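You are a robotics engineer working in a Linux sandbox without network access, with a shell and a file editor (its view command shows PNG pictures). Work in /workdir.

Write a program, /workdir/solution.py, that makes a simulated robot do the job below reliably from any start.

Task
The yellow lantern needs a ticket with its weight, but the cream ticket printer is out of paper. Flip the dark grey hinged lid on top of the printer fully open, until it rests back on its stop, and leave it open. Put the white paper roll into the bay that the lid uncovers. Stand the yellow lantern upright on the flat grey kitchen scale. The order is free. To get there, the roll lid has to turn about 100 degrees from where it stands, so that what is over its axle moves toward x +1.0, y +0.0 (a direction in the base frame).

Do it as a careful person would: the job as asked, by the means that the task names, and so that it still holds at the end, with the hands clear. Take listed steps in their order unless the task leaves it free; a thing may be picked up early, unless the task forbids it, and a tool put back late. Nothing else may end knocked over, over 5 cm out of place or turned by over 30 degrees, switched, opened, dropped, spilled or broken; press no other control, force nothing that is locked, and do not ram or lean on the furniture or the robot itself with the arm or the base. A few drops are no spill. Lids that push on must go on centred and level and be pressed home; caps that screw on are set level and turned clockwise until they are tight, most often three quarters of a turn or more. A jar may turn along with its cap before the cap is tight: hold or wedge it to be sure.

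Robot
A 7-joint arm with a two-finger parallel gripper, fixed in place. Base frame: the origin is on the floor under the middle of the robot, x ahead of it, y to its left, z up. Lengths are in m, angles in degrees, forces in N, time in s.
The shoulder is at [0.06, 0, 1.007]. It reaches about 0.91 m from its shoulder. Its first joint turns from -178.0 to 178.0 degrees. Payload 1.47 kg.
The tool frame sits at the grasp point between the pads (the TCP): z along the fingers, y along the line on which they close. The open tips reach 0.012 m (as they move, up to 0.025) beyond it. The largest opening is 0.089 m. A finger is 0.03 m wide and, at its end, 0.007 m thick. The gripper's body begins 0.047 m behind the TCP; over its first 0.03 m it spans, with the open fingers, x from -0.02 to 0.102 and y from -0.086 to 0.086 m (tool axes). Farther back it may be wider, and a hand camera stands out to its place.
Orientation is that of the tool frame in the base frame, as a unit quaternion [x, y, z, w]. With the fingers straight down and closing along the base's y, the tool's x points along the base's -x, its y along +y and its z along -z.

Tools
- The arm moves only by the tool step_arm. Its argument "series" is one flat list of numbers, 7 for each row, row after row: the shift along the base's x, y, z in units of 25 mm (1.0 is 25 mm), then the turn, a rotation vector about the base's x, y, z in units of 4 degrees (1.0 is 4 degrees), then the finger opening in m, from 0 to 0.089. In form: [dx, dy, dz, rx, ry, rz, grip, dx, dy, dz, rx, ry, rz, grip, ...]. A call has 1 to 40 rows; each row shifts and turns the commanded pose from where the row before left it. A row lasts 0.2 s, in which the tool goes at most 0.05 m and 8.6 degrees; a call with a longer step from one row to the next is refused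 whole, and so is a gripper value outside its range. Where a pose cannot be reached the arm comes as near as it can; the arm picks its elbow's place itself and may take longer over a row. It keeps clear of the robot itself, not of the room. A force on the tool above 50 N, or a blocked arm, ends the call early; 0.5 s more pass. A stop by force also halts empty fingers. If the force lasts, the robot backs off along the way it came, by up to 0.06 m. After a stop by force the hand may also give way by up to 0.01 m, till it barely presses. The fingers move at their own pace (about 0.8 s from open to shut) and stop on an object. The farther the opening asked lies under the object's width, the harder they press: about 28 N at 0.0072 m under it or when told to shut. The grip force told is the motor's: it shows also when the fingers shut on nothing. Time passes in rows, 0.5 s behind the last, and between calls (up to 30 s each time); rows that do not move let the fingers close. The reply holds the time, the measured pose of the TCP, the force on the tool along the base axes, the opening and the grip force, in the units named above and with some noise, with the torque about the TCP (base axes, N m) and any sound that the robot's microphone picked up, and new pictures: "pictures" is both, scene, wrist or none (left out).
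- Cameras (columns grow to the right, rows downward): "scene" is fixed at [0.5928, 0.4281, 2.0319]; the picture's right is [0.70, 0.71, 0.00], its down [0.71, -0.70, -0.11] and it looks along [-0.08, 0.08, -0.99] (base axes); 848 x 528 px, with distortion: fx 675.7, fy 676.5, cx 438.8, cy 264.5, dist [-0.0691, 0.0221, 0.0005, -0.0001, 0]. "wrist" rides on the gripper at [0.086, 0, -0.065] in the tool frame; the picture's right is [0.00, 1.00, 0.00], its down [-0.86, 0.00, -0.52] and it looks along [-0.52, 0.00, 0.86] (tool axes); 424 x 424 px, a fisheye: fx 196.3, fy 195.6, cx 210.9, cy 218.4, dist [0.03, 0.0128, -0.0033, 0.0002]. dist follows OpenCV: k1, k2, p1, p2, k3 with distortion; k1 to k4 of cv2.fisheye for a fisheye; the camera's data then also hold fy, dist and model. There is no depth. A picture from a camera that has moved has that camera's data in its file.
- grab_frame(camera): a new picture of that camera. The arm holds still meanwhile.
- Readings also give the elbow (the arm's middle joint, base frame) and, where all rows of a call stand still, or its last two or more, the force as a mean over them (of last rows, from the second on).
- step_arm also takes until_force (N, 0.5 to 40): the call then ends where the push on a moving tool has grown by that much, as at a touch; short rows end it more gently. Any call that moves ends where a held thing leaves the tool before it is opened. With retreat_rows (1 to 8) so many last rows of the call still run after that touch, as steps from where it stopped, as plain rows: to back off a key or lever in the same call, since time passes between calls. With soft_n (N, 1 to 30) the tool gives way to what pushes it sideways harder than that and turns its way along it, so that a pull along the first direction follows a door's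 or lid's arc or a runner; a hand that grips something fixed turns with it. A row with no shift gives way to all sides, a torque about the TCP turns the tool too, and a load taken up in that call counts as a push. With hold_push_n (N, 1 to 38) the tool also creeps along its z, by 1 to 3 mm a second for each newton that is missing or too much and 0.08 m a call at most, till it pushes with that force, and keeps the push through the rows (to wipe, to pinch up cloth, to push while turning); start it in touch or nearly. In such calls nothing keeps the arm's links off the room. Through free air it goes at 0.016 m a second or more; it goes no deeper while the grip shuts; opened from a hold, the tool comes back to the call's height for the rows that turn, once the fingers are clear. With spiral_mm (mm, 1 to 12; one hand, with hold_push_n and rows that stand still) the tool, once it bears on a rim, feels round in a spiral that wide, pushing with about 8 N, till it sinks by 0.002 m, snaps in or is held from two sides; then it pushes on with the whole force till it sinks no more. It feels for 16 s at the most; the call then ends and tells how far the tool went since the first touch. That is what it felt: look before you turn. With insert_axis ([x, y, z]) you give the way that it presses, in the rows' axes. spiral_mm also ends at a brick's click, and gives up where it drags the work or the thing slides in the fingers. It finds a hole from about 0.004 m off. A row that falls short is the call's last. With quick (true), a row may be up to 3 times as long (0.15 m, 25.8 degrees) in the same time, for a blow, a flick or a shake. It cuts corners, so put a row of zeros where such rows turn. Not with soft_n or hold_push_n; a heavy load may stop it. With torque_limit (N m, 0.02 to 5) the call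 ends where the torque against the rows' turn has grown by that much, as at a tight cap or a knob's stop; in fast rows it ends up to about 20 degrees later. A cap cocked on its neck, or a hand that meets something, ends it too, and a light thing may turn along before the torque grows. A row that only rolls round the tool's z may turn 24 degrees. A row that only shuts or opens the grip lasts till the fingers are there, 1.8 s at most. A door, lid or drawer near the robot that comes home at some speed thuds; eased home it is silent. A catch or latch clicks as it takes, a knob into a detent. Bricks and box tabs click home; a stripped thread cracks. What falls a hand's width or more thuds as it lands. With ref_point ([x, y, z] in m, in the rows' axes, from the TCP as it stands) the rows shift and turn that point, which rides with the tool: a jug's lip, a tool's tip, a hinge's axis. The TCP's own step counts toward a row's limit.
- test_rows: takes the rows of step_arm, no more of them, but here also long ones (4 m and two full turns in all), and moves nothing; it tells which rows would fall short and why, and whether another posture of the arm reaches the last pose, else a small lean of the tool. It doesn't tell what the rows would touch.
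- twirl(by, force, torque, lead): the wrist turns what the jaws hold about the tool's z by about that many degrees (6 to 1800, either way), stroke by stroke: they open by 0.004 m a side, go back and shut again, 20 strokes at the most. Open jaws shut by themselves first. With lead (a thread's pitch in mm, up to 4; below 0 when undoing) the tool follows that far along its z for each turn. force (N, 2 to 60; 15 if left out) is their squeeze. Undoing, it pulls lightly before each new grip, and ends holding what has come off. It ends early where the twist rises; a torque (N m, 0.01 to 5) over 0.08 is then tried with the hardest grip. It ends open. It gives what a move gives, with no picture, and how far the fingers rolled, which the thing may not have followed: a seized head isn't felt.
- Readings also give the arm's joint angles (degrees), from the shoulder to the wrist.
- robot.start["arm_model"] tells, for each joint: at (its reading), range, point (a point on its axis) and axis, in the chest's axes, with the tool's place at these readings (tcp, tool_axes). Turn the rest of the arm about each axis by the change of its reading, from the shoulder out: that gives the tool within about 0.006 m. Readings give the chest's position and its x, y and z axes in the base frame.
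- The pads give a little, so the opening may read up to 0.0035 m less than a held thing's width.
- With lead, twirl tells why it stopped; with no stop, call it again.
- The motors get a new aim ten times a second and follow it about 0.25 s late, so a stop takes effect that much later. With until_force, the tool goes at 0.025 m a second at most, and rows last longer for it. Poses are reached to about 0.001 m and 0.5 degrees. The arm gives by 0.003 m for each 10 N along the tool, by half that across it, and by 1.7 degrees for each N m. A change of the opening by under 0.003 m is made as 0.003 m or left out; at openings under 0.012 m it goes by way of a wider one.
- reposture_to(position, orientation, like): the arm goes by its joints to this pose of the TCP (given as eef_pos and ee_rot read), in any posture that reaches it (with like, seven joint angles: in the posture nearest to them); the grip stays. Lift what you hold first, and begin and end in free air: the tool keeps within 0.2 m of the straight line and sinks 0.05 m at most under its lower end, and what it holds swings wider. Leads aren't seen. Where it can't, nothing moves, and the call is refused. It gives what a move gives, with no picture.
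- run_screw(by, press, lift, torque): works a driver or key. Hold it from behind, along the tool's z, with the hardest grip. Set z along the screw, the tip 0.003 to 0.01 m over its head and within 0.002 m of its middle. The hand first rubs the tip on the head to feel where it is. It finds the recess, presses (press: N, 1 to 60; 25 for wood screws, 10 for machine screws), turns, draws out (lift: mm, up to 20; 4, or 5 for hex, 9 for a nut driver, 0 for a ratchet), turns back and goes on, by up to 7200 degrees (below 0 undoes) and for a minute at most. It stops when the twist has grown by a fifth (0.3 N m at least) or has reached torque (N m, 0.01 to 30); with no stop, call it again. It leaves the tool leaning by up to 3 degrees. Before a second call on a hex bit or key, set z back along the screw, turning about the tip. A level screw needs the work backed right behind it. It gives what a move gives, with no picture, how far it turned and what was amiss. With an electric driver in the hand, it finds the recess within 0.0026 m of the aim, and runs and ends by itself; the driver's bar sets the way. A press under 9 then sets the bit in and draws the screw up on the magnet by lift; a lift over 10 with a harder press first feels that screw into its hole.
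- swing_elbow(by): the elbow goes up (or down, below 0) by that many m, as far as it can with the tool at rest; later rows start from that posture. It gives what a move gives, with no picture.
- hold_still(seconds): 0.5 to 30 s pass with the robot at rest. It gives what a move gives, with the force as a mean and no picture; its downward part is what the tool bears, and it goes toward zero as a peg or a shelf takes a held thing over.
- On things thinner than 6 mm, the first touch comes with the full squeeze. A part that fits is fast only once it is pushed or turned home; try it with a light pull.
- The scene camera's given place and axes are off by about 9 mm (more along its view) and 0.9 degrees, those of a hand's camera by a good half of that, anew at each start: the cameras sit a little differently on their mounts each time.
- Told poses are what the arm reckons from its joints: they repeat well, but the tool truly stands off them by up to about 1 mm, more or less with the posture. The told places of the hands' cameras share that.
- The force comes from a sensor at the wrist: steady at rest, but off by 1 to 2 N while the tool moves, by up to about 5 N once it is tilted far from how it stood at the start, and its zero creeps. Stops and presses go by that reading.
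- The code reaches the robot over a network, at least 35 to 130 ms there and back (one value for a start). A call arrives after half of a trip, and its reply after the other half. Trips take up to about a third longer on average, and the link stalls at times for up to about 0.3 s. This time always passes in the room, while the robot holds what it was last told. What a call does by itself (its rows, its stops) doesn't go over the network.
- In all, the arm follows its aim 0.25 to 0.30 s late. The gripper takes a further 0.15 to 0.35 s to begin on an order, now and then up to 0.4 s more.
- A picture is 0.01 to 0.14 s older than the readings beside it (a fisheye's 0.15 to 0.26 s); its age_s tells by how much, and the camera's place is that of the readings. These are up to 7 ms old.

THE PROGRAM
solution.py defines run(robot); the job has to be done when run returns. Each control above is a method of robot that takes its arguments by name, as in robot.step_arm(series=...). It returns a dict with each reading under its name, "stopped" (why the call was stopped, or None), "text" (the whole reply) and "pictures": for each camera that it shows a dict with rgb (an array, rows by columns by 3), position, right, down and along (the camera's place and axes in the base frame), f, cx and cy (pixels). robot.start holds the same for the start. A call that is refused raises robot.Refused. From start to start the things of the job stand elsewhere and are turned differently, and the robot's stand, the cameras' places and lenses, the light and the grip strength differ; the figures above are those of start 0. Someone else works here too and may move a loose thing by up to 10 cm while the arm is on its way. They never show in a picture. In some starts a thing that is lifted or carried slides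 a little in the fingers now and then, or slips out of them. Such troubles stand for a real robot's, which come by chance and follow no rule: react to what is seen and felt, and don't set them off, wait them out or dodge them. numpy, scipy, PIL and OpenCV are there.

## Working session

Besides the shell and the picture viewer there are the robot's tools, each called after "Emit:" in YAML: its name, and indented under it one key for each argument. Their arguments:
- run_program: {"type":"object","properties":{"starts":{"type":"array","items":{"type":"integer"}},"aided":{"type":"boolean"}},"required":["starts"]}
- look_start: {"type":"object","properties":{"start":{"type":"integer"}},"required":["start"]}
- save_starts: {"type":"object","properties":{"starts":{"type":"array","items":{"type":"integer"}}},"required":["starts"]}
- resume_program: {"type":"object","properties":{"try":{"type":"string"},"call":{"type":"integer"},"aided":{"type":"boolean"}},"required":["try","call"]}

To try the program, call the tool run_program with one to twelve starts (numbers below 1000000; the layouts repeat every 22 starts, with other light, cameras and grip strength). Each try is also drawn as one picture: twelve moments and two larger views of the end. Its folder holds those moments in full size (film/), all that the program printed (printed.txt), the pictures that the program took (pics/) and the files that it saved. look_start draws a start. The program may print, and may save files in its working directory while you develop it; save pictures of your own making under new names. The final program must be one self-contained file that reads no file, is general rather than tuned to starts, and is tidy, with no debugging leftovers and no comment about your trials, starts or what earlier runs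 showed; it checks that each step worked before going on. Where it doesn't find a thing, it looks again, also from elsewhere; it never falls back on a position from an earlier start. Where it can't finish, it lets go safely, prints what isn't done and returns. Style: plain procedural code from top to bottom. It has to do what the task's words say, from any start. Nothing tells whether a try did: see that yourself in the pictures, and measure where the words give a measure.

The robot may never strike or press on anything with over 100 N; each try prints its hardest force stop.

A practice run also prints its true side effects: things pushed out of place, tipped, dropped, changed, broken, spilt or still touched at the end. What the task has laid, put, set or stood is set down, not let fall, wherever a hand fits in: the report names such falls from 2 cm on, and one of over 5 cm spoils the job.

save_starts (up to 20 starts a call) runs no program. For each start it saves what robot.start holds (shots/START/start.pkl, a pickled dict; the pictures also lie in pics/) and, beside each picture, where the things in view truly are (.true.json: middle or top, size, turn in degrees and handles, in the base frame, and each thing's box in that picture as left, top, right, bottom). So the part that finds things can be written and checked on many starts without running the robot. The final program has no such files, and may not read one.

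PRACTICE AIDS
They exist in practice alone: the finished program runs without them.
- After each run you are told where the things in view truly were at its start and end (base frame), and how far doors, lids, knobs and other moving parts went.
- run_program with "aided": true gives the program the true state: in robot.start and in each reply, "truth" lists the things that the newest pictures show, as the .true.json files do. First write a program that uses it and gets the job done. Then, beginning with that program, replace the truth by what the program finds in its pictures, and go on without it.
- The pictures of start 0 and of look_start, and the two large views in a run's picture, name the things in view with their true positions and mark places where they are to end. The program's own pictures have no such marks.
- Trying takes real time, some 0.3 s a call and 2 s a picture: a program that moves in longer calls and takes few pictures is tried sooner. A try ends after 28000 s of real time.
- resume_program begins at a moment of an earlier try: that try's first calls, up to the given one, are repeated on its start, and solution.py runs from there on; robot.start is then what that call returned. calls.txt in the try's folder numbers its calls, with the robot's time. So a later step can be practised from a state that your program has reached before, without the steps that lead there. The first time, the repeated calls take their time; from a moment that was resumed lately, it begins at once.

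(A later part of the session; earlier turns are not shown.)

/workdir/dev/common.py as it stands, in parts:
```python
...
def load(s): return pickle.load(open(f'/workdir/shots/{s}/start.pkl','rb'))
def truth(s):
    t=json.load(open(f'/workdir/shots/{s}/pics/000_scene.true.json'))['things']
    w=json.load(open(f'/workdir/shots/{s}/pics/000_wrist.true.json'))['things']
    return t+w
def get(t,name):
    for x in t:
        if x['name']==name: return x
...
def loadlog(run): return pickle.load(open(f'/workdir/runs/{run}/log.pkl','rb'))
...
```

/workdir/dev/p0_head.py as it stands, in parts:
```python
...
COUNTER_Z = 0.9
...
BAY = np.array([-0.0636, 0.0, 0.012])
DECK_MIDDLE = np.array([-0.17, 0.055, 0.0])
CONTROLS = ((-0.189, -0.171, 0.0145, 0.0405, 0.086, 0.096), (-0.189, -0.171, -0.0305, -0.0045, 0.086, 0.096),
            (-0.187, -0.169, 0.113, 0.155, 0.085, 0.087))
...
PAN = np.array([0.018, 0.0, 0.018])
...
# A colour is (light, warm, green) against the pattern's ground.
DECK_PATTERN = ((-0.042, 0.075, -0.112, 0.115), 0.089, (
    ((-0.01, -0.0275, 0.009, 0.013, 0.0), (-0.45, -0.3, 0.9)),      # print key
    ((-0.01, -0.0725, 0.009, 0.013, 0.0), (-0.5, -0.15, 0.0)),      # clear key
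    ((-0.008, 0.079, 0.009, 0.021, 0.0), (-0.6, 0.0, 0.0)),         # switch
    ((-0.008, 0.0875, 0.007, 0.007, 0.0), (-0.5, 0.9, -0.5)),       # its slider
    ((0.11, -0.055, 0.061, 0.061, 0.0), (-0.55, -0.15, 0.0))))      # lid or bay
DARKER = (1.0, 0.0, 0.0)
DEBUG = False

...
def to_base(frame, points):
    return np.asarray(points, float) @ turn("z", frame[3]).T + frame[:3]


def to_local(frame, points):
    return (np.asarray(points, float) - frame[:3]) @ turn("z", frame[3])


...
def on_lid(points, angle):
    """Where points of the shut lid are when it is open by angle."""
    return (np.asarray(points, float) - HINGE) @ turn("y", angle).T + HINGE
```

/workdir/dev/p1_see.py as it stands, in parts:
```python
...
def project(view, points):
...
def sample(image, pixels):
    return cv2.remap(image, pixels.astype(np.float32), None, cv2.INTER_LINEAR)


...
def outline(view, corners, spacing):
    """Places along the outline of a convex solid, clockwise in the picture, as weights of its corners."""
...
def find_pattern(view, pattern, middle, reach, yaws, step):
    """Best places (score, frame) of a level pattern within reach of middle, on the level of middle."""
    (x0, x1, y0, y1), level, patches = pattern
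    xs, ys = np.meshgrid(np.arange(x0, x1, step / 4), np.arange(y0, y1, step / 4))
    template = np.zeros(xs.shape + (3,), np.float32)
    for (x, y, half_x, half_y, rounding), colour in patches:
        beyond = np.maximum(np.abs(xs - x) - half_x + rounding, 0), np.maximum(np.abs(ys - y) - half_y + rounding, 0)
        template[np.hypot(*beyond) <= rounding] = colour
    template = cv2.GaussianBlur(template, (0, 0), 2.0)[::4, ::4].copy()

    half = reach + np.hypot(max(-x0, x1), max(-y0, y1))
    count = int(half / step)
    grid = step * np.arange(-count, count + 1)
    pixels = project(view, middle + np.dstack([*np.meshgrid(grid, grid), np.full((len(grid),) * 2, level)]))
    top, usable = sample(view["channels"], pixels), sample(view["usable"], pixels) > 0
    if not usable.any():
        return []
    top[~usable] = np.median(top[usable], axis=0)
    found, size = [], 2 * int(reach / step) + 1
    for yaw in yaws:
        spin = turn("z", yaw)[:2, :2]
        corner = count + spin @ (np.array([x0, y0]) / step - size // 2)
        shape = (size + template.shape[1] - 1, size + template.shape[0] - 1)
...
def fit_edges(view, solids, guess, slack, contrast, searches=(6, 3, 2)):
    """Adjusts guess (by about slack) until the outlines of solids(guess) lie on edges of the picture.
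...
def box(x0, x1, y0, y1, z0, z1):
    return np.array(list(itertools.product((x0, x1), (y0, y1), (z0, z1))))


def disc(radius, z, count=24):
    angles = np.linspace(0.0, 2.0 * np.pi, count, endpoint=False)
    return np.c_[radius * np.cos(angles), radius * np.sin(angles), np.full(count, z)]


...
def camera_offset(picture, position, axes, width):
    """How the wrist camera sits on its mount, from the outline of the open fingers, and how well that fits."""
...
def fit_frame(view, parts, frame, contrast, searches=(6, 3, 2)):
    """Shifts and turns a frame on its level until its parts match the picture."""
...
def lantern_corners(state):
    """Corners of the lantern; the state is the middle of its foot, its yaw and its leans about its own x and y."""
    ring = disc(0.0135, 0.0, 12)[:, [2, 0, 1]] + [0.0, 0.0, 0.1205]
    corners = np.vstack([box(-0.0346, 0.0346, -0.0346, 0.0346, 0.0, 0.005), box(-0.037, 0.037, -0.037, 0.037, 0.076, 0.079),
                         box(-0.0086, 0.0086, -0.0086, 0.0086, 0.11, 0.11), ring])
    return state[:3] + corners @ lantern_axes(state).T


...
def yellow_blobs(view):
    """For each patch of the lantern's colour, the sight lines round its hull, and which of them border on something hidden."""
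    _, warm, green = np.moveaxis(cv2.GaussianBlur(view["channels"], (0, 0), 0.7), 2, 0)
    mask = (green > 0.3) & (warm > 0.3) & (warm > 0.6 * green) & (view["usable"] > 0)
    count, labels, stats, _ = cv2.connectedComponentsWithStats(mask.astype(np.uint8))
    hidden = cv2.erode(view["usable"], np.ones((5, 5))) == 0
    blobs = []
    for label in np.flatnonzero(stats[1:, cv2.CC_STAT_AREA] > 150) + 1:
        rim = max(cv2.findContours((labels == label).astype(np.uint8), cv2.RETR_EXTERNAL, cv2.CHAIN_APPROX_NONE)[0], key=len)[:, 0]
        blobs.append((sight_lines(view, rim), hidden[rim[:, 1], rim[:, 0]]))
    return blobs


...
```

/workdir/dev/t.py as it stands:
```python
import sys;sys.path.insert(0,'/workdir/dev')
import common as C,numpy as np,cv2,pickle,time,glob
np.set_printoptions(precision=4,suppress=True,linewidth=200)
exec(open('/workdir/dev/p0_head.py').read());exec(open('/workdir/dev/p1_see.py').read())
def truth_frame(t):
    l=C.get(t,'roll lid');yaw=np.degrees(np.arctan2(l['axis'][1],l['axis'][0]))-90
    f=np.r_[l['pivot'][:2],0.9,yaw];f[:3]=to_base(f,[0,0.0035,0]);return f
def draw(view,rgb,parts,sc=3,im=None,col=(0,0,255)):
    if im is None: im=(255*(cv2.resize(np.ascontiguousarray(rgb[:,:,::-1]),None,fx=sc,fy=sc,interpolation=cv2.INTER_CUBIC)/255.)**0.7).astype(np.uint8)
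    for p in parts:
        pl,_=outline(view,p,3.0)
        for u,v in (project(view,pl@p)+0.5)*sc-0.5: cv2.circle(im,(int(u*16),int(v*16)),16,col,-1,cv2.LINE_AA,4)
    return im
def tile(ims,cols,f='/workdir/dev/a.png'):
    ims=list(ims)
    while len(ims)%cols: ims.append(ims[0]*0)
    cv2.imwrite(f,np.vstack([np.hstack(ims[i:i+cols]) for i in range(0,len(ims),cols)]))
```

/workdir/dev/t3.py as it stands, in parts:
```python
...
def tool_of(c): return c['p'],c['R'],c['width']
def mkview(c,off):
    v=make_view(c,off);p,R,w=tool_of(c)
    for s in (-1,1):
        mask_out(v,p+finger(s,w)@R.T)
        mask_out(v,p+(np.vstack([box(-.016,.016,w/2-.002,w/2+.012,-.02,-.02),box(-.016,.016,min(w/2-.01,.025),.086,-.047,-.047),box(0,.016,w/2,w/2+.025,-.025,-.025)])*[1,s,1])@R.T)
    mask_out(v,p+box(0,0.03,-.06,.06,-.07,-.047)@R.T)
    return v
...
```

View /workdir/dev/a.png

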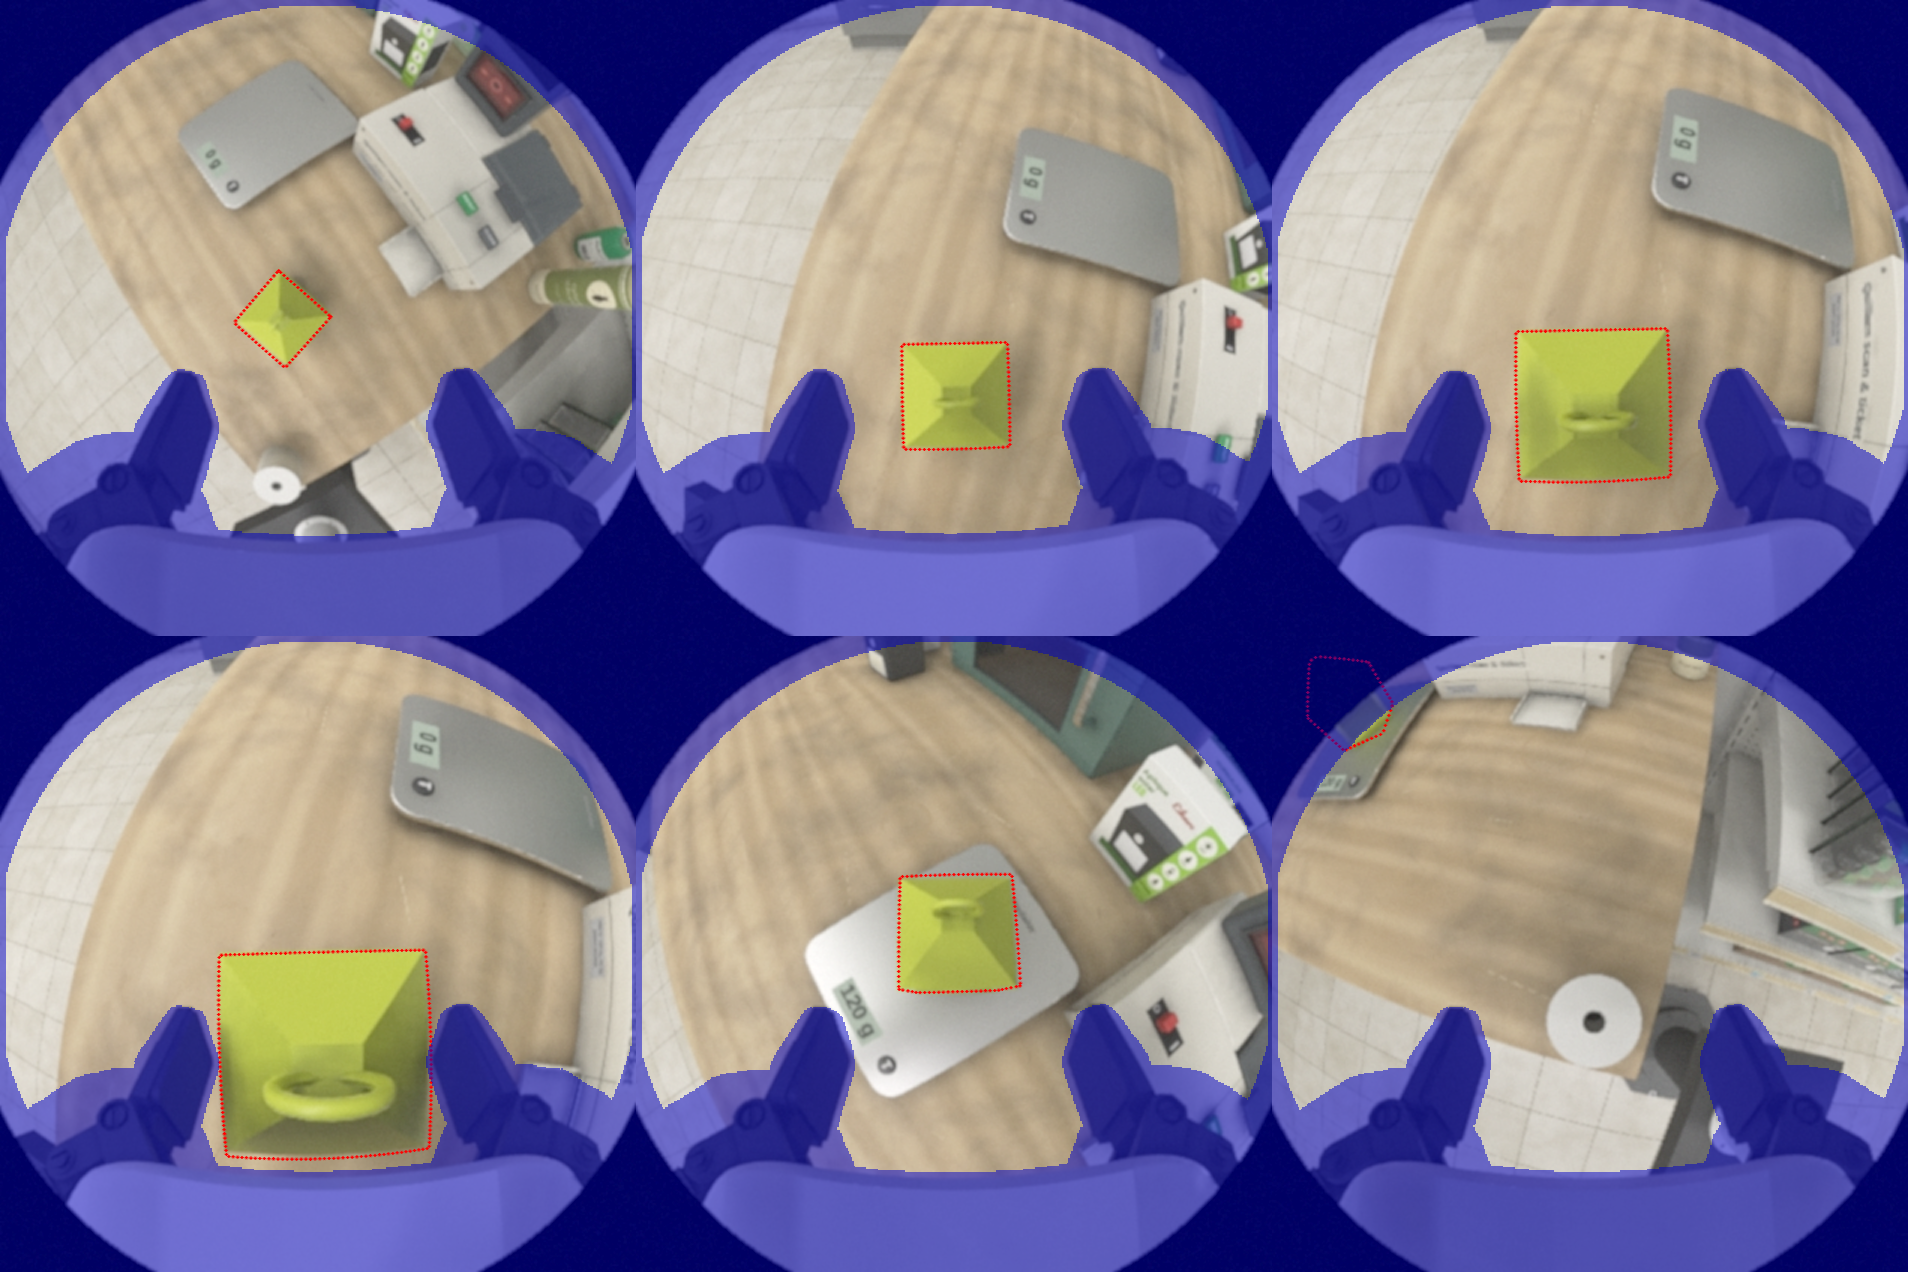

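```bash
cd /workdir/dev; cat > t4.py <<'E'
from t3 import *
ims=[]
for s in range(40):
    st=C.load(s);c=dict(st['pictures']['wrist'],p=np.array(st['eef_pos']),R=Rotation.from_quat(st['ee_rot']).as_matrix(),width=st['width'])
    off,q=camera_offset(c,*tool_of(c));v=mkview(c,off);T=C.truth(s);tr=C.get(T,'yellow tealight lantern');P=truth_frame(T)
    K=lantern_corners(np.r_[tr['centre'][:2],0.9,tr['yaw'],0,0]);m=np.zeros((424,424),np.uint8)
    pl,_=outline(v,K[:16],3);cv2.fillPoly(m,[project(v,pl@K[:16]).astype(np.int32)],1)
    ch=cv2.GaussianBlur(v['channels'],(0,0),0.7)
    ins=(cv2.erode(m,np.ones((7,7)))>0)&(v['usable']>0)
    g=to_base(P,np.dstack([*np.meshgrid(np.linspace(-.6,-.3,40),np.linspace(-.18,.18,40)),np.zeros((40,40))]));px=project(v,g);w=sample(ch,px)[sample(v['usable'],px)>0]
    print(s,(off*[1e3,1e3,1e3,1]).round(1),round(q,2),'n',ins.sum(),end=' ')
    if ins.sum()>50: print('lant warm',np.percentile(ch[ins][:,1],[3,50]).round(2),'green',np.percentile(ch[ins][:,2],[3,50]).round(2),end=' ')
    if len(w)>50: print('wood',np.median(w,0).round(2),end='')
    print()
E
python3 t4.py
```

```text
0 [-2.2  0.1 -8.3 -0.1] 0.65 n 1006 lant warm [0.65 0.69] green [0.55 0.6 ] wood [0.67 0.37 0.05]
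1 [-6.5  0.9  3.1  0.3] 0.59 n 927 lant warm [0.58 0.67] green [0.48 0.56] wood [0.73 0.36 0.04]
2 [-1.1  0.6  6.2  0.3] 0.61 n 539 lant warm [0.59 0.69] green [0.45 0.57] wood [0.71 0.37 0.05]
3 [-5.1  1.2 -7.6 -0. ] 0.63 n 600 lant warm [0.5  0.68] green [0.42 0.59] wood [0.69 0.36 0.05]
4 [-2.1 -0.6 -1.9 -0.1] 0.66 n 417 lant warm [0.64 0.72] green [0.47 0.61] wood [0.71 0.37 0.04]
5 [ 0.4 -0.5 -3.9  0.3] 0.68 n 389 lant warm [0.6  0.69] green [0.52 0.61] wood [0.68 0.35 0.04]
6 [-1.1 -3.7 -4.1  0.2] 0.64 n 963 lant warm [0.58 0.7 ] green [0.43 0.59] wood [0.66 0.38 0.05]
7 [ 2.1 -2.4  4.5  0.3] 0.68 n 1347 lant warm [0.63 0.72] green [0.57 0.62] wood [0.7  0.38 0.06]
8 [ 0.2 -3.2 -6.4  0.3] 0.65 n 896 lant warm [0.56 0.69] green [0.45 0.6 ] wood [0.68 0.35 0.05]
9 [-3.1  2.2  3.6 -0.1] 0.65 n 1185 lant warm [0.55 0.69] green [0.42 0.59] wood [0.68 0.35 0.04]
10 [ 2.2  4.7 -8.6 -0.3] 0.61 n 942 lant warm [0.58 0.72] green [0.47 0.63] wood [0.66 0.37 0.05]
11 [ 2.   0.4  0.6 -0.1] 0.63 n 1037 lant warm [0.55 0.67] green [0.44 0.58] wood [0.64 0.37 0.05]
12 [-2.   0.4 -1.4 -0.3] 0.67 n 488 lant warm [0.65 0.7 ] green [0.55 0.6 ] wood [0.73 0.37 0.04]
13 [-0.2  9.   3.4 -0. ] 0.57 n 1508 lant warm [0.57 0.74] green [0.48 0.64] wood [0.66 0.37 0.05]
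14 [-3.3  8.1  6.5 -0.4] 0.57 n 775 lant warm [0.64 0.72] green [0.53 0.63] wood [0.69 0.34 0.04]
15 [-4.5 -4.3 -7.2 -0.2] 0.66 n 0 wood [0.73 0.35 0.05]
16 [-0.6 -3.9 -2.5 -0.1] 0.64 n 453 lant warm [0.59 0.69] green [0.5  0.58] wood [0.72 0.35 0.03]
17 [-7.6  1.8 -6.6 -0.1] 0.57 n 451 lant warm [0.63 0.71] green [0.52 0.62] wood [0.69 0.36 0.04]
18 [-4.1  2.2 -3.2  0. ] 0.65 n 1072 lant warm [0.59 0.71] green [0.51 0.61] wood [0.7  0.36 0.05]
19 [2.4 6.4 5.  0.3] 0.57 n 713 lant warm [0.67 0.72] green [0.52 0.63] wood [0.71 0.35 0.04]
20 [ 0.1 -5.8  1.6 -0.1] 0.69 n 699 lant warm [0.59 0.69] green [0.49 0.58] wood [0.72 0.36 0.04]
21 [ 0.8  3.9  4.1 -0.2] 0.58 n 460 lant warm [0.56 0.67] green [0.48 0.6 ] wood [0.63 0.36 0.05]
22 [ 3.1  0.7  7.6 -0.3] 0.52 n 783 lant warm [0.62 0.74] green [0.51 0.62] wood [0.65 0.37 0.05]
23 [-2.6  1.1 -1.  -0.1] 0.63 n 593 lant warm [0.57 0.68] green [0.5 0.6] wood [0.7  0.36 0.05]
24 [ 1.4 -1.9  0.7  0.2] 0.61 n 1014 lant warm [0.59 0.69] green [0.44 0.59] wood [0.69 0.37 0.05]
25 [-3.   4.9  8.4 -0.4] 0.57 n 1146 lant warm [0.56 0.7 ] green [0.45 0.6 ] wood [0.69 0.37 0.04]
26 [-6.5 -1.   3.  -0.1] 0.63 n 295 lant warm [0.64 0.71] green [0.48 0.61] wood [0.7  0.35 0.05]
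27 [-1.1  1.1 -1.7 -0.3] 0.67 n 805 lant warm [0.59 0.69] green [0.46 0.6 ] wood [0.62 0.37 0.05]
28 [ 1.4  6.8 -4.2 -0.2] 0.68 n 853 lant warm [0.6  0.69] green [0.53 0.61] wood [0.71 0.37 0.05]
29 [ 1.5  3.6 -0.8 -0.4] 0.63 n 1461 lant warm [0.6  0.74] green [0.49 0.63] wood [0.68 0.36 0.05]
30 [-8.1  0.2  1.  -0.1] 0.59 n 785 lant warm [0.61 0.7 ] green [0.48 0.6 ] wood [0.69 0.35 0.04]
31 [ 3.3  4.2  4.3 -0.2] 0.62 n 977 lant warm [0.62 0.7 ] green [0.55 0.61] wood [0.63 0.37 0.05]
32 [-3.   4.   7.3  0.2] 0.59 n 972 lant warm [0.59 0.72] green [0.5  0.63] wood [0.71 0.37 0.05]
33 [-2.6 -4.2  3.2  0.3] 0.68 n 1012 lant warm [0.4  0.66] green [0.36 0.58] wood [0.72 0.35 0.04]
34 [-1.6  2.8 -1.8  0. ] 0.65 n 435 lant warm [0.65 0.71] green [0.54 0.61] wood [0.68 0.36 0.04]
35 [ 3.8 -1.1  2.3  0.4] 0.62 n 953 lant warm [0.58 0.74] green [0.5  0.64] wood [0.69 0.37 0.05]
36 [-2.   3.  10.5  0.3] 0.56 n 1233 lant warm [0.55 0.68] green [0.43 0.59] wood [0.67 0.34 0.05]
37 [ 0.8  3.6 11.6  0. ] 0.53 n 67 lant warm [0.63 0.66] green [0.54 0.58] wood [0.72 0.35 0.04]
38 [-0.2  1.8  3.2  0.1] 0.64 n 392 lant warm [0.53 0.67] green [0.45 0.56] wood [0.72 0.34 0.03]
39 [ 1.1  3.9 -0.1  0.1] 0.63 n 116 lant warm [0.6  0.73] green [0.39 0.6 ] wood [0.69 0.36 0.04]
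```

```bash
cd /workdir/dev; python3 - <<'E'
s=open('p1_see.py').read()
s=s.replace('(green > 0.3) & (warm > 0.3)','(green > 0.22) & (warm > 0.25)')
s=s.replace('''    (x0, x1, y0, y1), level, patches = pattern
''','''    (x0, x1, y0, y1), level, weights, patches = pattern
''')
s=s.replace('''    template = cv2.GaussianBlur(template, (0, 0), 2.0)[::4, ::4].copy()''','''    template = cv2.GaussianBlur(template, (0, 0), 2.0)[::4, ::4] * np.float32(weights)''')
s=s.replace('''    top, usable = sample(view["channels"], pixels), sample(view["usable"], pixels) > 0''','''    top, usable = sample(view["channels"], pixels) * np.float32(weights), sample(view["usable"], pixels) > 0''')
s+='''

def lid_angle(view, printer):
    """How far the lid is open, or None if it cannot be made out."""
    def solids(angle):
        return [to_base(printer, on_lid(box(*sides), angle[0])) for sides in LID]

    fits = [fit_edges(view, solids, [guess], [6.0], DARKER) for guess in range(0, 101, 10)]
    angle, quality = max(fits, key=lambda fit: fit[1])
    if DEBUG: print('lid', [(round(float(a[0])), round(float(q), 2)) for a, q in fits])
    return angle[0] if quality > 0.35 else None


def scale_corners():
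    return np.vstack([disc(0.02, z, 16) + [x * 0.087, y * 0.062, 0.0] for x in (-1, 1) for y in (-1, 1) for z in (0.008, 0.018)])


def find_scale(view, near, reach, yaws):
    for score, scale in find_pattern(view, SCALE_PATTERN, np.r_[near[:2], COUNTER_Z], reach, yaws, 0.005)[:3]:
        scale, quality = fit_frame(view, [scale_corners()], scale, GREYER)
        if DEBUG: print('scale', round(float(score), 2), round(float(quality), 2))
        if score > 0.6 and quality > 0.5:
            return scale
    return None
'''
open('p1_see.py','w').write(s)
s=open('p0_head.py').read()
s=s.replace('0.089, (\n','0.089, (1.0, 1.0, 1.0), (\n')
s=s.replace('''DARKER = (1.0, 0.0, 0.0)
''','''SCALE_PATTERN = ((-0.125, 0.125, -0.1, 0.1), 0.016, (0.2, 1.0, 1.0), (((0.0, 0.0, 0.107, 0.082, 0.02), (0.0, -0.4, -0.05)),))
ROLL_END_PATTERN = ((-0.022, 0.022, -0.022, 0.022), 0.06, (1.0, 1.0, 1.0), (((0.0, 0.0, 0.0065, 0.0065, 0.0065), (-0.6, 0.0, 0.0)),))
ROLL_SIDE_PATTERN = ((-0.045, 0.045, -0.045, 0.045), 0.032, (0.2, 1.0, 1.0), (((0.0, 0.0, 0.031, 0.032, 0.0), (0.1, -0.36, -0.05)),))
DARKER, GREYER, WHITER = (1.0, 0.0, 0.0), (0.0, 1.0, 0.0), (-0.5, 1.0, 0.0)
''')
s=s.replace('''DECK_MIDDLE =''','''LID = ((-0.121, 0.0, -0.061, 0.061, 0.086, 0.092), (-0.14, -0.116, -0.0225, 0.0225, 0.092, 0.098))
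DECK_MIDDLE =''')
open('p0_head.py','w').write(s)
E
cat > t5.py <<'E'
from t3 import *
import t as T
T.DEBUG=False
ims=[]
for run in ('007_start14','007_start3','004_start12','005_start12','006_start0','006_start1','006_start9'):
    L=C.loadlog(run);c=L[2 if run[2] in '47' else 1];off,q=camera_offset(c,*tool_of(c));print(run,off,q)
    for i,c in enumerate(L):
        if c['name']!='wrist' or not C.get(c['truth'],'roll lid'): continue
        if c['tag'] in ('grip','lift','at','mid','hover','down','let','lantern') or c['tag'][:3] in('arc','pus'): continue
        v=mkview(c,off);tf=truth_frame(c['truth']);tm=to_base(tf,DECK_MIDDLE)
        f=find_pattern(v,DECK_PATTERN,tm+[0.01,0.02,0],0.12,tf[3]+np.arange(-21,22,3)+1,0.003)
        if not f: print(i,c['tag'],'none');continue
        d,q=fit_frame(v,[box(*s)-DECK_MIDDLE for s in CONTROLS],f[0][1],DARKER);P=np.r_[to_base(d,-DECK_MIDDLE),d[3]]
        e=to_local(tf,to_base(P,[-0.13,0,0]))-[-0.13,0,0]
        a=lid_angle(v,P)
        print(i,c['tag'][:8],'score %.2f q %.2f'%(f[0][0],q),'err',(e[:2]*1e3).round(1),round(P[3]-tf[3],1),'lid',a and round(a,1),C.get(c['truth'],'roll lid')['now'],end=' ')
        tp=C.get(c['truth'],'kitchen scale pan')
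        if tp and c['tag'] in('over','scale','placed','above'):
            f=find_pattern(v,SCALE_PATTERN,np.r_[tp['top'][:2],0.9],0.3,tf[3]+np.arange(-90,90,6)+2,0.005)
            if f:
              S,q=fit_frame(v,[scale_corners()],f[0][1],GREYER);print('scale %.2f q %.2f'%(f[0][0],q),(to_local(tf,to_base(S,PAN))-to_local(tf,tp['top']))[:2].round(4)*1e3,round(S[3]-tf[3],1),end='')
        print()
        if run=='007_start14' and c['tag'] in('over','printer','tab','half','open','scale'):
            ims.append(draw(v,c['rgb'],[to_base(P,box(*s)) for s in CONTROLS]+[to_base(P,on_lid(box(*s),a or 0)) for s in LID]+[to_base(S,scale_corners())],2.4)[:760,130:900])
tile(ims[:6],3)
E
python3 t5.py
```

```text
007_start14 [-0.0033  0.0083  0.0066 -0.1397] 0.5691056910569106
0 over score 0.83 q 0.94 err [2.6 4.9] 1.2 lid -0.2 -0.0 scale 0.89 q 0.78 [-1.6  3.2] 0.3
2 scale score 0.63 q 0.92 err [1.2 5.8] 0.7 lid -0.1 -0.0 scale 0.89 q 0.50 [ 0.1 -0.5] 0.2
8 above none
10 placed score 0.49 q 0.94 err [-1.2  5.8] -0.1 lid -1.4 -0.0 scale 0.54 q 0.34 [ 267.1 -188. ] 83.7
11 printer score 0.79 q 0.92 err [2.6 0.7] 1.0 lid -0.6 -0.0 
12 tab score 0.50 q 0.62 err [6.6 0.8] 1.8 lid None -0.0 
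13 pinch none
14 raised none
15 half score 0.83 q 0.89 err [2.7 0.3] 1.3 lid 56.8 57.3 
16 open score 0.86 q 0.92 err [3.1 0.2] 1.3 lid 99.8 100.0 
22 front score 0.84 q 0.93 err [2.  0.5] 1.2 lid 86.8 100.0 
23 above none
26 out none
27 done score 0.87 q 0.88 err [2.5 0.1] 1.2 lid 89.8 100.0 
28 over score 0.88 q 0.94 err [2.8 4.1] 1.4 lid 72.8 100.0 scale 0.50 q 0.38 [ 184.5 -276.9] -0.3
007_start3 [-0.0046  0.0008 -0.0068 -0.2186] 0.7
0 over score 0.84 q 0.94 err [-0.3  2.2] 1.1 lid -0.3 -0.0 scale 0.92 q 0.82 [-2.5 -0.8] 0.0
2 scale score 0.63 q 0.92 err [-1.   4.6] 0.2 lid -0.5 -0.0 scale 0.90 q 0.49 [-1.  -1.1] 0.2
8 above none
10 placed score 0.48 q 0.90 err [-1.5  5. ] 0.1 lid -1.4 -0.0 scale 0.47 q 0.35 [ 247.6 -222. ] -90.5
11 printer score 0.78 q 0.95 err [ 2.9 -0.5] 0.9 lid -1.9 -0.0 
12 tab score 0.55 q 0.70 err [ 5.7 -0.6] 1.3 lid None -0.0 
13 pinch score 0.43 q 0.70 err [7.1 0.7] 2.0 lid None 0.0 
14 raised none
15 half score 0.82 q 0.95 err [ 2.5 -0.2] 0.9 lid 47.7 56.8 
16 open score 0.84 q 0.96 err [ 2.2 -0.9] 1.0 lid None 100.0 
24 front score 0.66 q 0.56 err [ 2.5 -1.4] 1.1 lid None 100.0 
25 above none
28 out none
29 done score 0.81 q 0.89 err [ 2.2 -0.7] 1.1 lid None 100.0 
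30 over score 0.77 q 0.92 err [-0.7  1.9] 1.4 lid 61.7 100.0 scale 0.49 q 0.30 [ 183.  -277.3] -0.3
004_start12 [-0.0023  0.0004 -0.001  -0.1922] 0.7192982456140351
1 start score 0.78 q 0.96 err [-2.1 -6.7] 1.6 lid -0.9 -0.0 
2 over score 0.83 q 0.87 err [0.3 2.9] 1.3 lid -0.8 -0.0 scale 0.90 q 0.83 [-3.3  2.8] 0.0
4 ([-0.25, score 0.81 q 0.97 err [2.6 1.9] 1.1 lid -0.4 -0.0 
5 ([-0.17, score 0.75 q 0.80 err [3.2 1. ] 1.1 lid -5.1 -0.0 
6 ([-0.2,  score 0.73 q 0.70 err [ 2.4 -0.2] 1.0 lid None -0.0 
7 ([-0.24, score 0.81 q 0.56 err [3.4 1.8] 1.9 lid None -0.0 
8 ([-0.25, score 0.82 q 0.89 err [3.7 2.3] 1.3 lid -0.9 -0.0 
9 ([-0.25, score 0.83 q 0.75 err [1.7 2.8] 1.3 lid None -0.0 
10 ([-0.3,  score 0.79 q 0.92 err [0.  2.1] 0.4 lid 0.6 -0.0 
11 ([-0.3,  score 0.48 q 0.92 err [-1.4  6. ] 0.2 lid -1.7 -0.0 
18 shut score 0.68 q 0.98 err [-4.1  5.2] 0.8 lid None -0.0 
005_start12 [-0.002   0.0004 -0.0014 -0.2742] 0.6666666666666666
1 start score 0.78 q 1.00 err [-1.9 -6.7] 1.5 lid -0.9 -0.0 
2 above score 0.55 q 0.71 err [5.2 0.8] 1.5 lid None -0.0 scale 0.69 q 0.41 [ 230.3 -276.1] 0.1
3 touch score 0.41 q 0.72 err [7.2 1. ] 2.3 lid None -0.0 
4 pinch score 0.42 q 0.98 err [4.3 0.6] 1.6 lid None 0.0 
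12 open score 0.52 q 0.00 err [54.3 14.8] -2.0 lid None 88.1 
13 back none
14 ([-0.17, score 0.86 q 0.88 err [2.1 0.5] 0.8 lid -12.3 88.1 
15 ([-0.14, score 0.83 q 0.88 err [2.3 1.5] 0.9 lid 87.0 88.1 
16 ([-0.2,  score 0.82 q 0.87 err [1.4 0.6] 1.0 lid None 88.1 
17 ([-0.2,  score 0.89 q 0.85 err [1.8 1.4] 1.1 lid None 88.1 
18 ([-0.2,  score 0.89 q 0.88 err [2.  1.3] 1.0 lid 86.7 88.1 
19 ([-0.3,  score 0.88 q 0.89 err [0.1 1. ] 0.5 lid 85.5 88.1 
006_start0 [-0.0022  0.0001 -0.0083 -0.0695] 0.6513761467889908
1 start none
7 open none
8 back score 0.71 q 0.82 err [ 3.5 -0.9] 1.3 lid -4.6 53.6 
9 shut score 0.68 q 0.88 err [ 2.6 -0.6] 1.3 lid 50.6 53.6 
10 under none
17 back none
006_start1 [-0.0065  0.0009  0.0031  0.255 ] 0.5932203389830508
1 start score 0.77 q 0.93 err [5.3 2. ] 1.0 lid -0.9 -0.0 
7 open score 0.45 q 0.67 err [ 5.4 -1.8] -0.5 lid 49.1 52.2 
8 back score 0.78 q 0.74 err [1.1 0. ] 0.9 lid -6.5 52.1 
9 shut score 0.73 q 0.76 err [1.5 1.9] 1.1 lid 49.4 52.1 
10 under none
17 back none
006_start9 [-0.003   0.002   0.0038 -0.1679] 0.652542372881356
1 start score 0.81 q 0.94 err [-1.4 -2.4] 1.2 lid -1.8 -0.0 
7 open score 0.41 q 0.62 err [6.4 3.9] 3.6 lid None 53.7 
8 back score 0.72 q 0.81 err [3.5 1.7] 0.8 lid None 53.7 
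9 shut score 0.71 q 0.72 err [3.4 3.5] 1.5 lid 50.5 53.7 
10 under none
17 back none
```

View /workdir/dev/a.png

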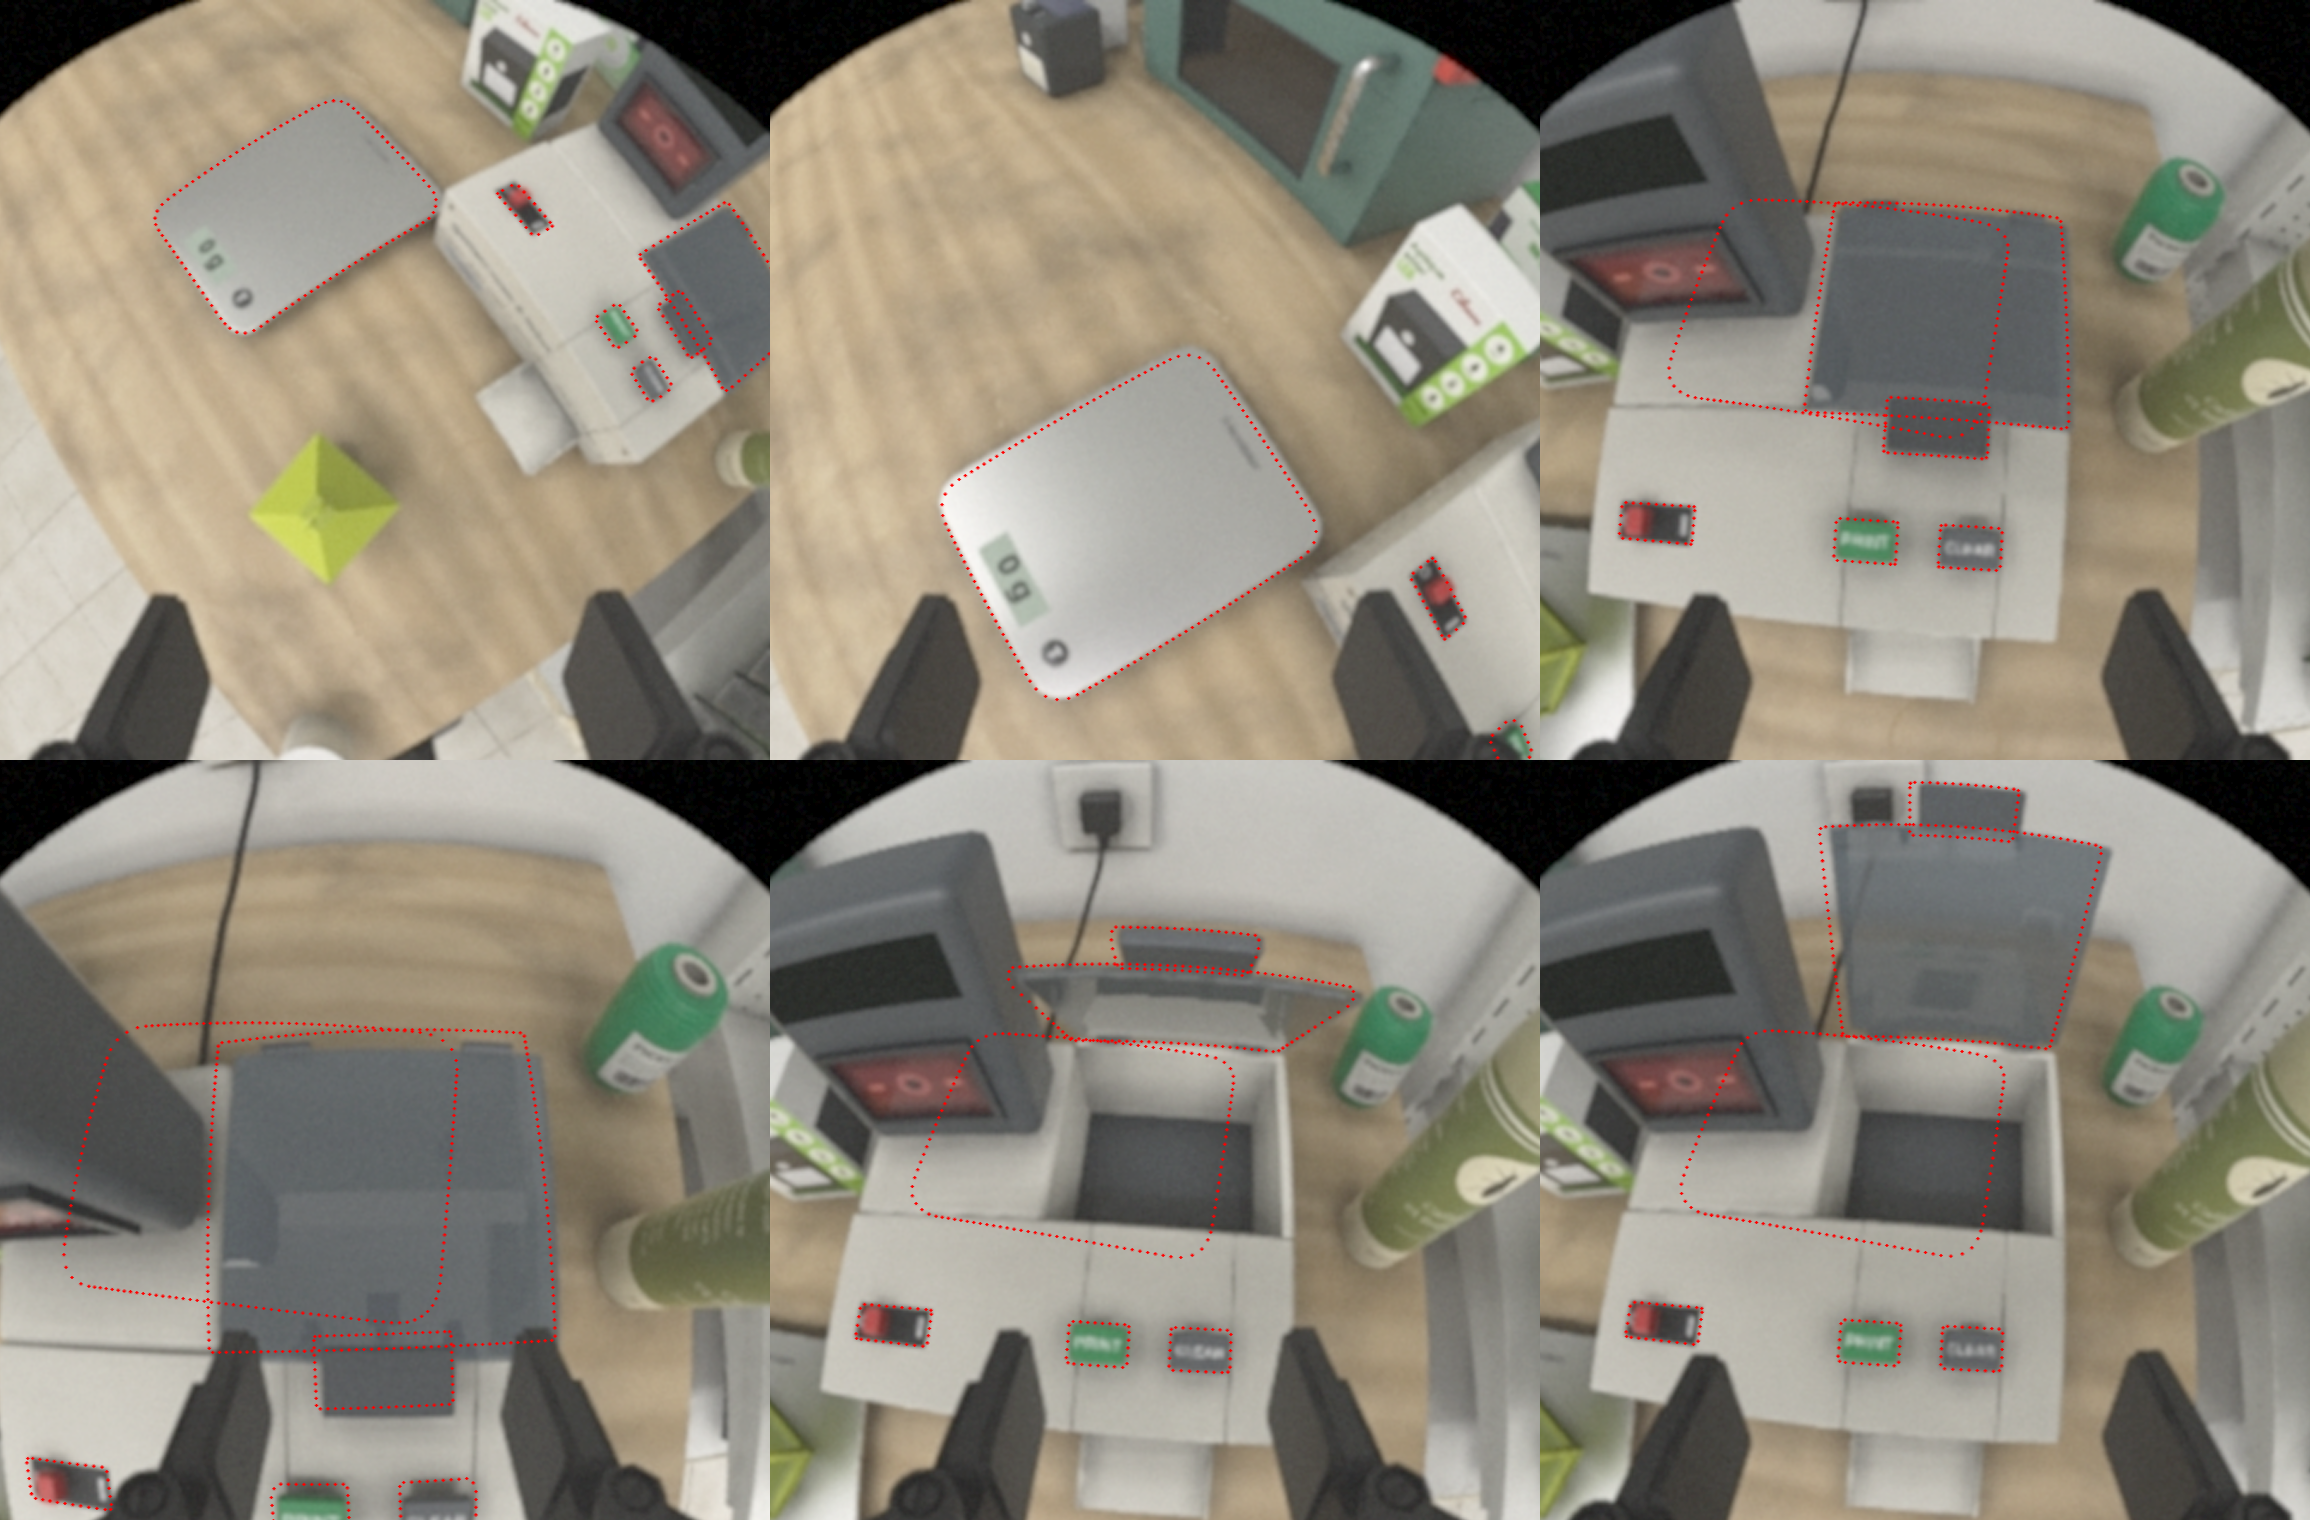

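```bash
cd /workdir/dev; cat > t6.py <<'E'
from t3 import *
V=[]
for run in ('007_start14','007_start3','004_start12','005_start12','006_start0','006_start1','006_start9'):
    L=C.loadlog(run);c=L[2 if run[2] in '47' else 1];off,q=camera_offset(c,*tool_of(c))
    for i,c in enumerate(L):
        if c['name']!='wrist' or not C.get(c['truth'],'roll lid'): continue
        if c['tag'] in ('grip','lift','at','mid','hover','down','let','lantern','above','touch','pinch','raised','under','out') or c['tag'][:3] in('arc','pus'): continue
        V.append((mkview(c,off),truth_frame(c['truth']),C.get(c['truth'],'roll lid')['now'],c))
def multi(views,solid,x,contrast):
    x=np.array(x,float);x0=x.copy()
    for search in (5,4,3,2,2):
        obs=[]
        for v,P,a,c in views:
            K=solid(x,P,a,c);pl,di=outline(v,K,3.0);px=project(v,pl@K);al=project(v,(pl+.01*di)@K)-px;o=al[:,::-1]*[1,-1]/np.maximum(np.linalg.norm(al,axis=1),1e-9)[:,None]
            st=np.arange(-search-1,search+1.1,.25);ln=px[:,None]+st[:,None]*o[:,None];im=cv2.GaussianBlur(v['channels']@np.float32(contrast),(0,0),.7)
            pr=sample(im,ln);r=pr[:,8:]-pr[:,:-8];b=r.argmax(1);ok=sample(v['usable'],ln).all(1)&(r.max(1)>.05)
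            obs.append((v,P,a,c,pl[ok],(px+st[4:-4][b][:,None]*o)[ok],o[ok]))
        f=lambda y:np.r_[np.concatenate([np.arctan(np.sum((project(v,pl@solid(y,P,a,c))-t)*o,1)/2) for v,P,a,c,pl,t,o in obs]),(y-x0)*200]
        r=least_squares(f,x,x_scale=0.001);x=r.x
    return x.round(4),len(r.fun),np.median(abs(r.fun)).round(2)
print(len(V))
for s in ((-0.189,-0.171,0.0145,0.0405,0.091,0.096),(-0.189,-0.171,-0.0305,-0.0045,0.091,0.096),(-0.187,-0.169,0.113,0.155,0.085,0.087)):
    print(multi(V,lambda x,P,a,c:to_base(P,box(*x)),s,DARKER))
for s in LID: print(multi(V,lambda x,P,a,c:to_base(P,on_lid(box(*x),a)),s,DARKER))
def sc(x,P,a,c):
    t=C.get(c['truth'],'kitchen scale pan')['top']
    return to_base(np.r_[t[:2],0.9,P[3]],np.vstack([disc(x[0],z,16)+[x[1]+i*(x[2]-x[0]),x[6]+j*(x[3]-x[0]),0] for i in(-1,1) for j in (-1,1) for z in x[4:6]]))
print(multi([v for v in V if C.get(v[3]['truth'],'kitchen scale pan') and (v[3]['tag'] in('over','scale','placed') or '-0.3' in v[3]['tag'])],sc,(0.02,-0.018,.107,.082,.008,.018,0),GREYER))
E
python3 t6.py
```

```text
55
(array([-0.1863, -0.1679,  0.0144,  0.04  ,  0.0854,  0.0914]), 910, np.float64(0.36))
(array([-0.1862, -0.1685, -0.0321, -0.0052,  0.0858,  0.092 ]), 885, np.float64(0.35))
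(array([-0.1874, -0.1682,  0.1152,  0.158 ,  0.0821,  0.0836]), 1152, np.float64(0.24))
(array([-0.1201,  0.0014, -0.0617,  0.0588,  0.0867,  0.0921]), 3257, np.float64(0.36))
(array([-0.1385, -0.1166, -0.0226,  0.0212,  0.0923,  0.0994]), 1200, np.float64(0.37))
(array([ 0.0206, -0.0166,  0.1107,  0.0854,  0.0134,  0.0147,  0.002 ]), 1352, np.float64(0.24))
```

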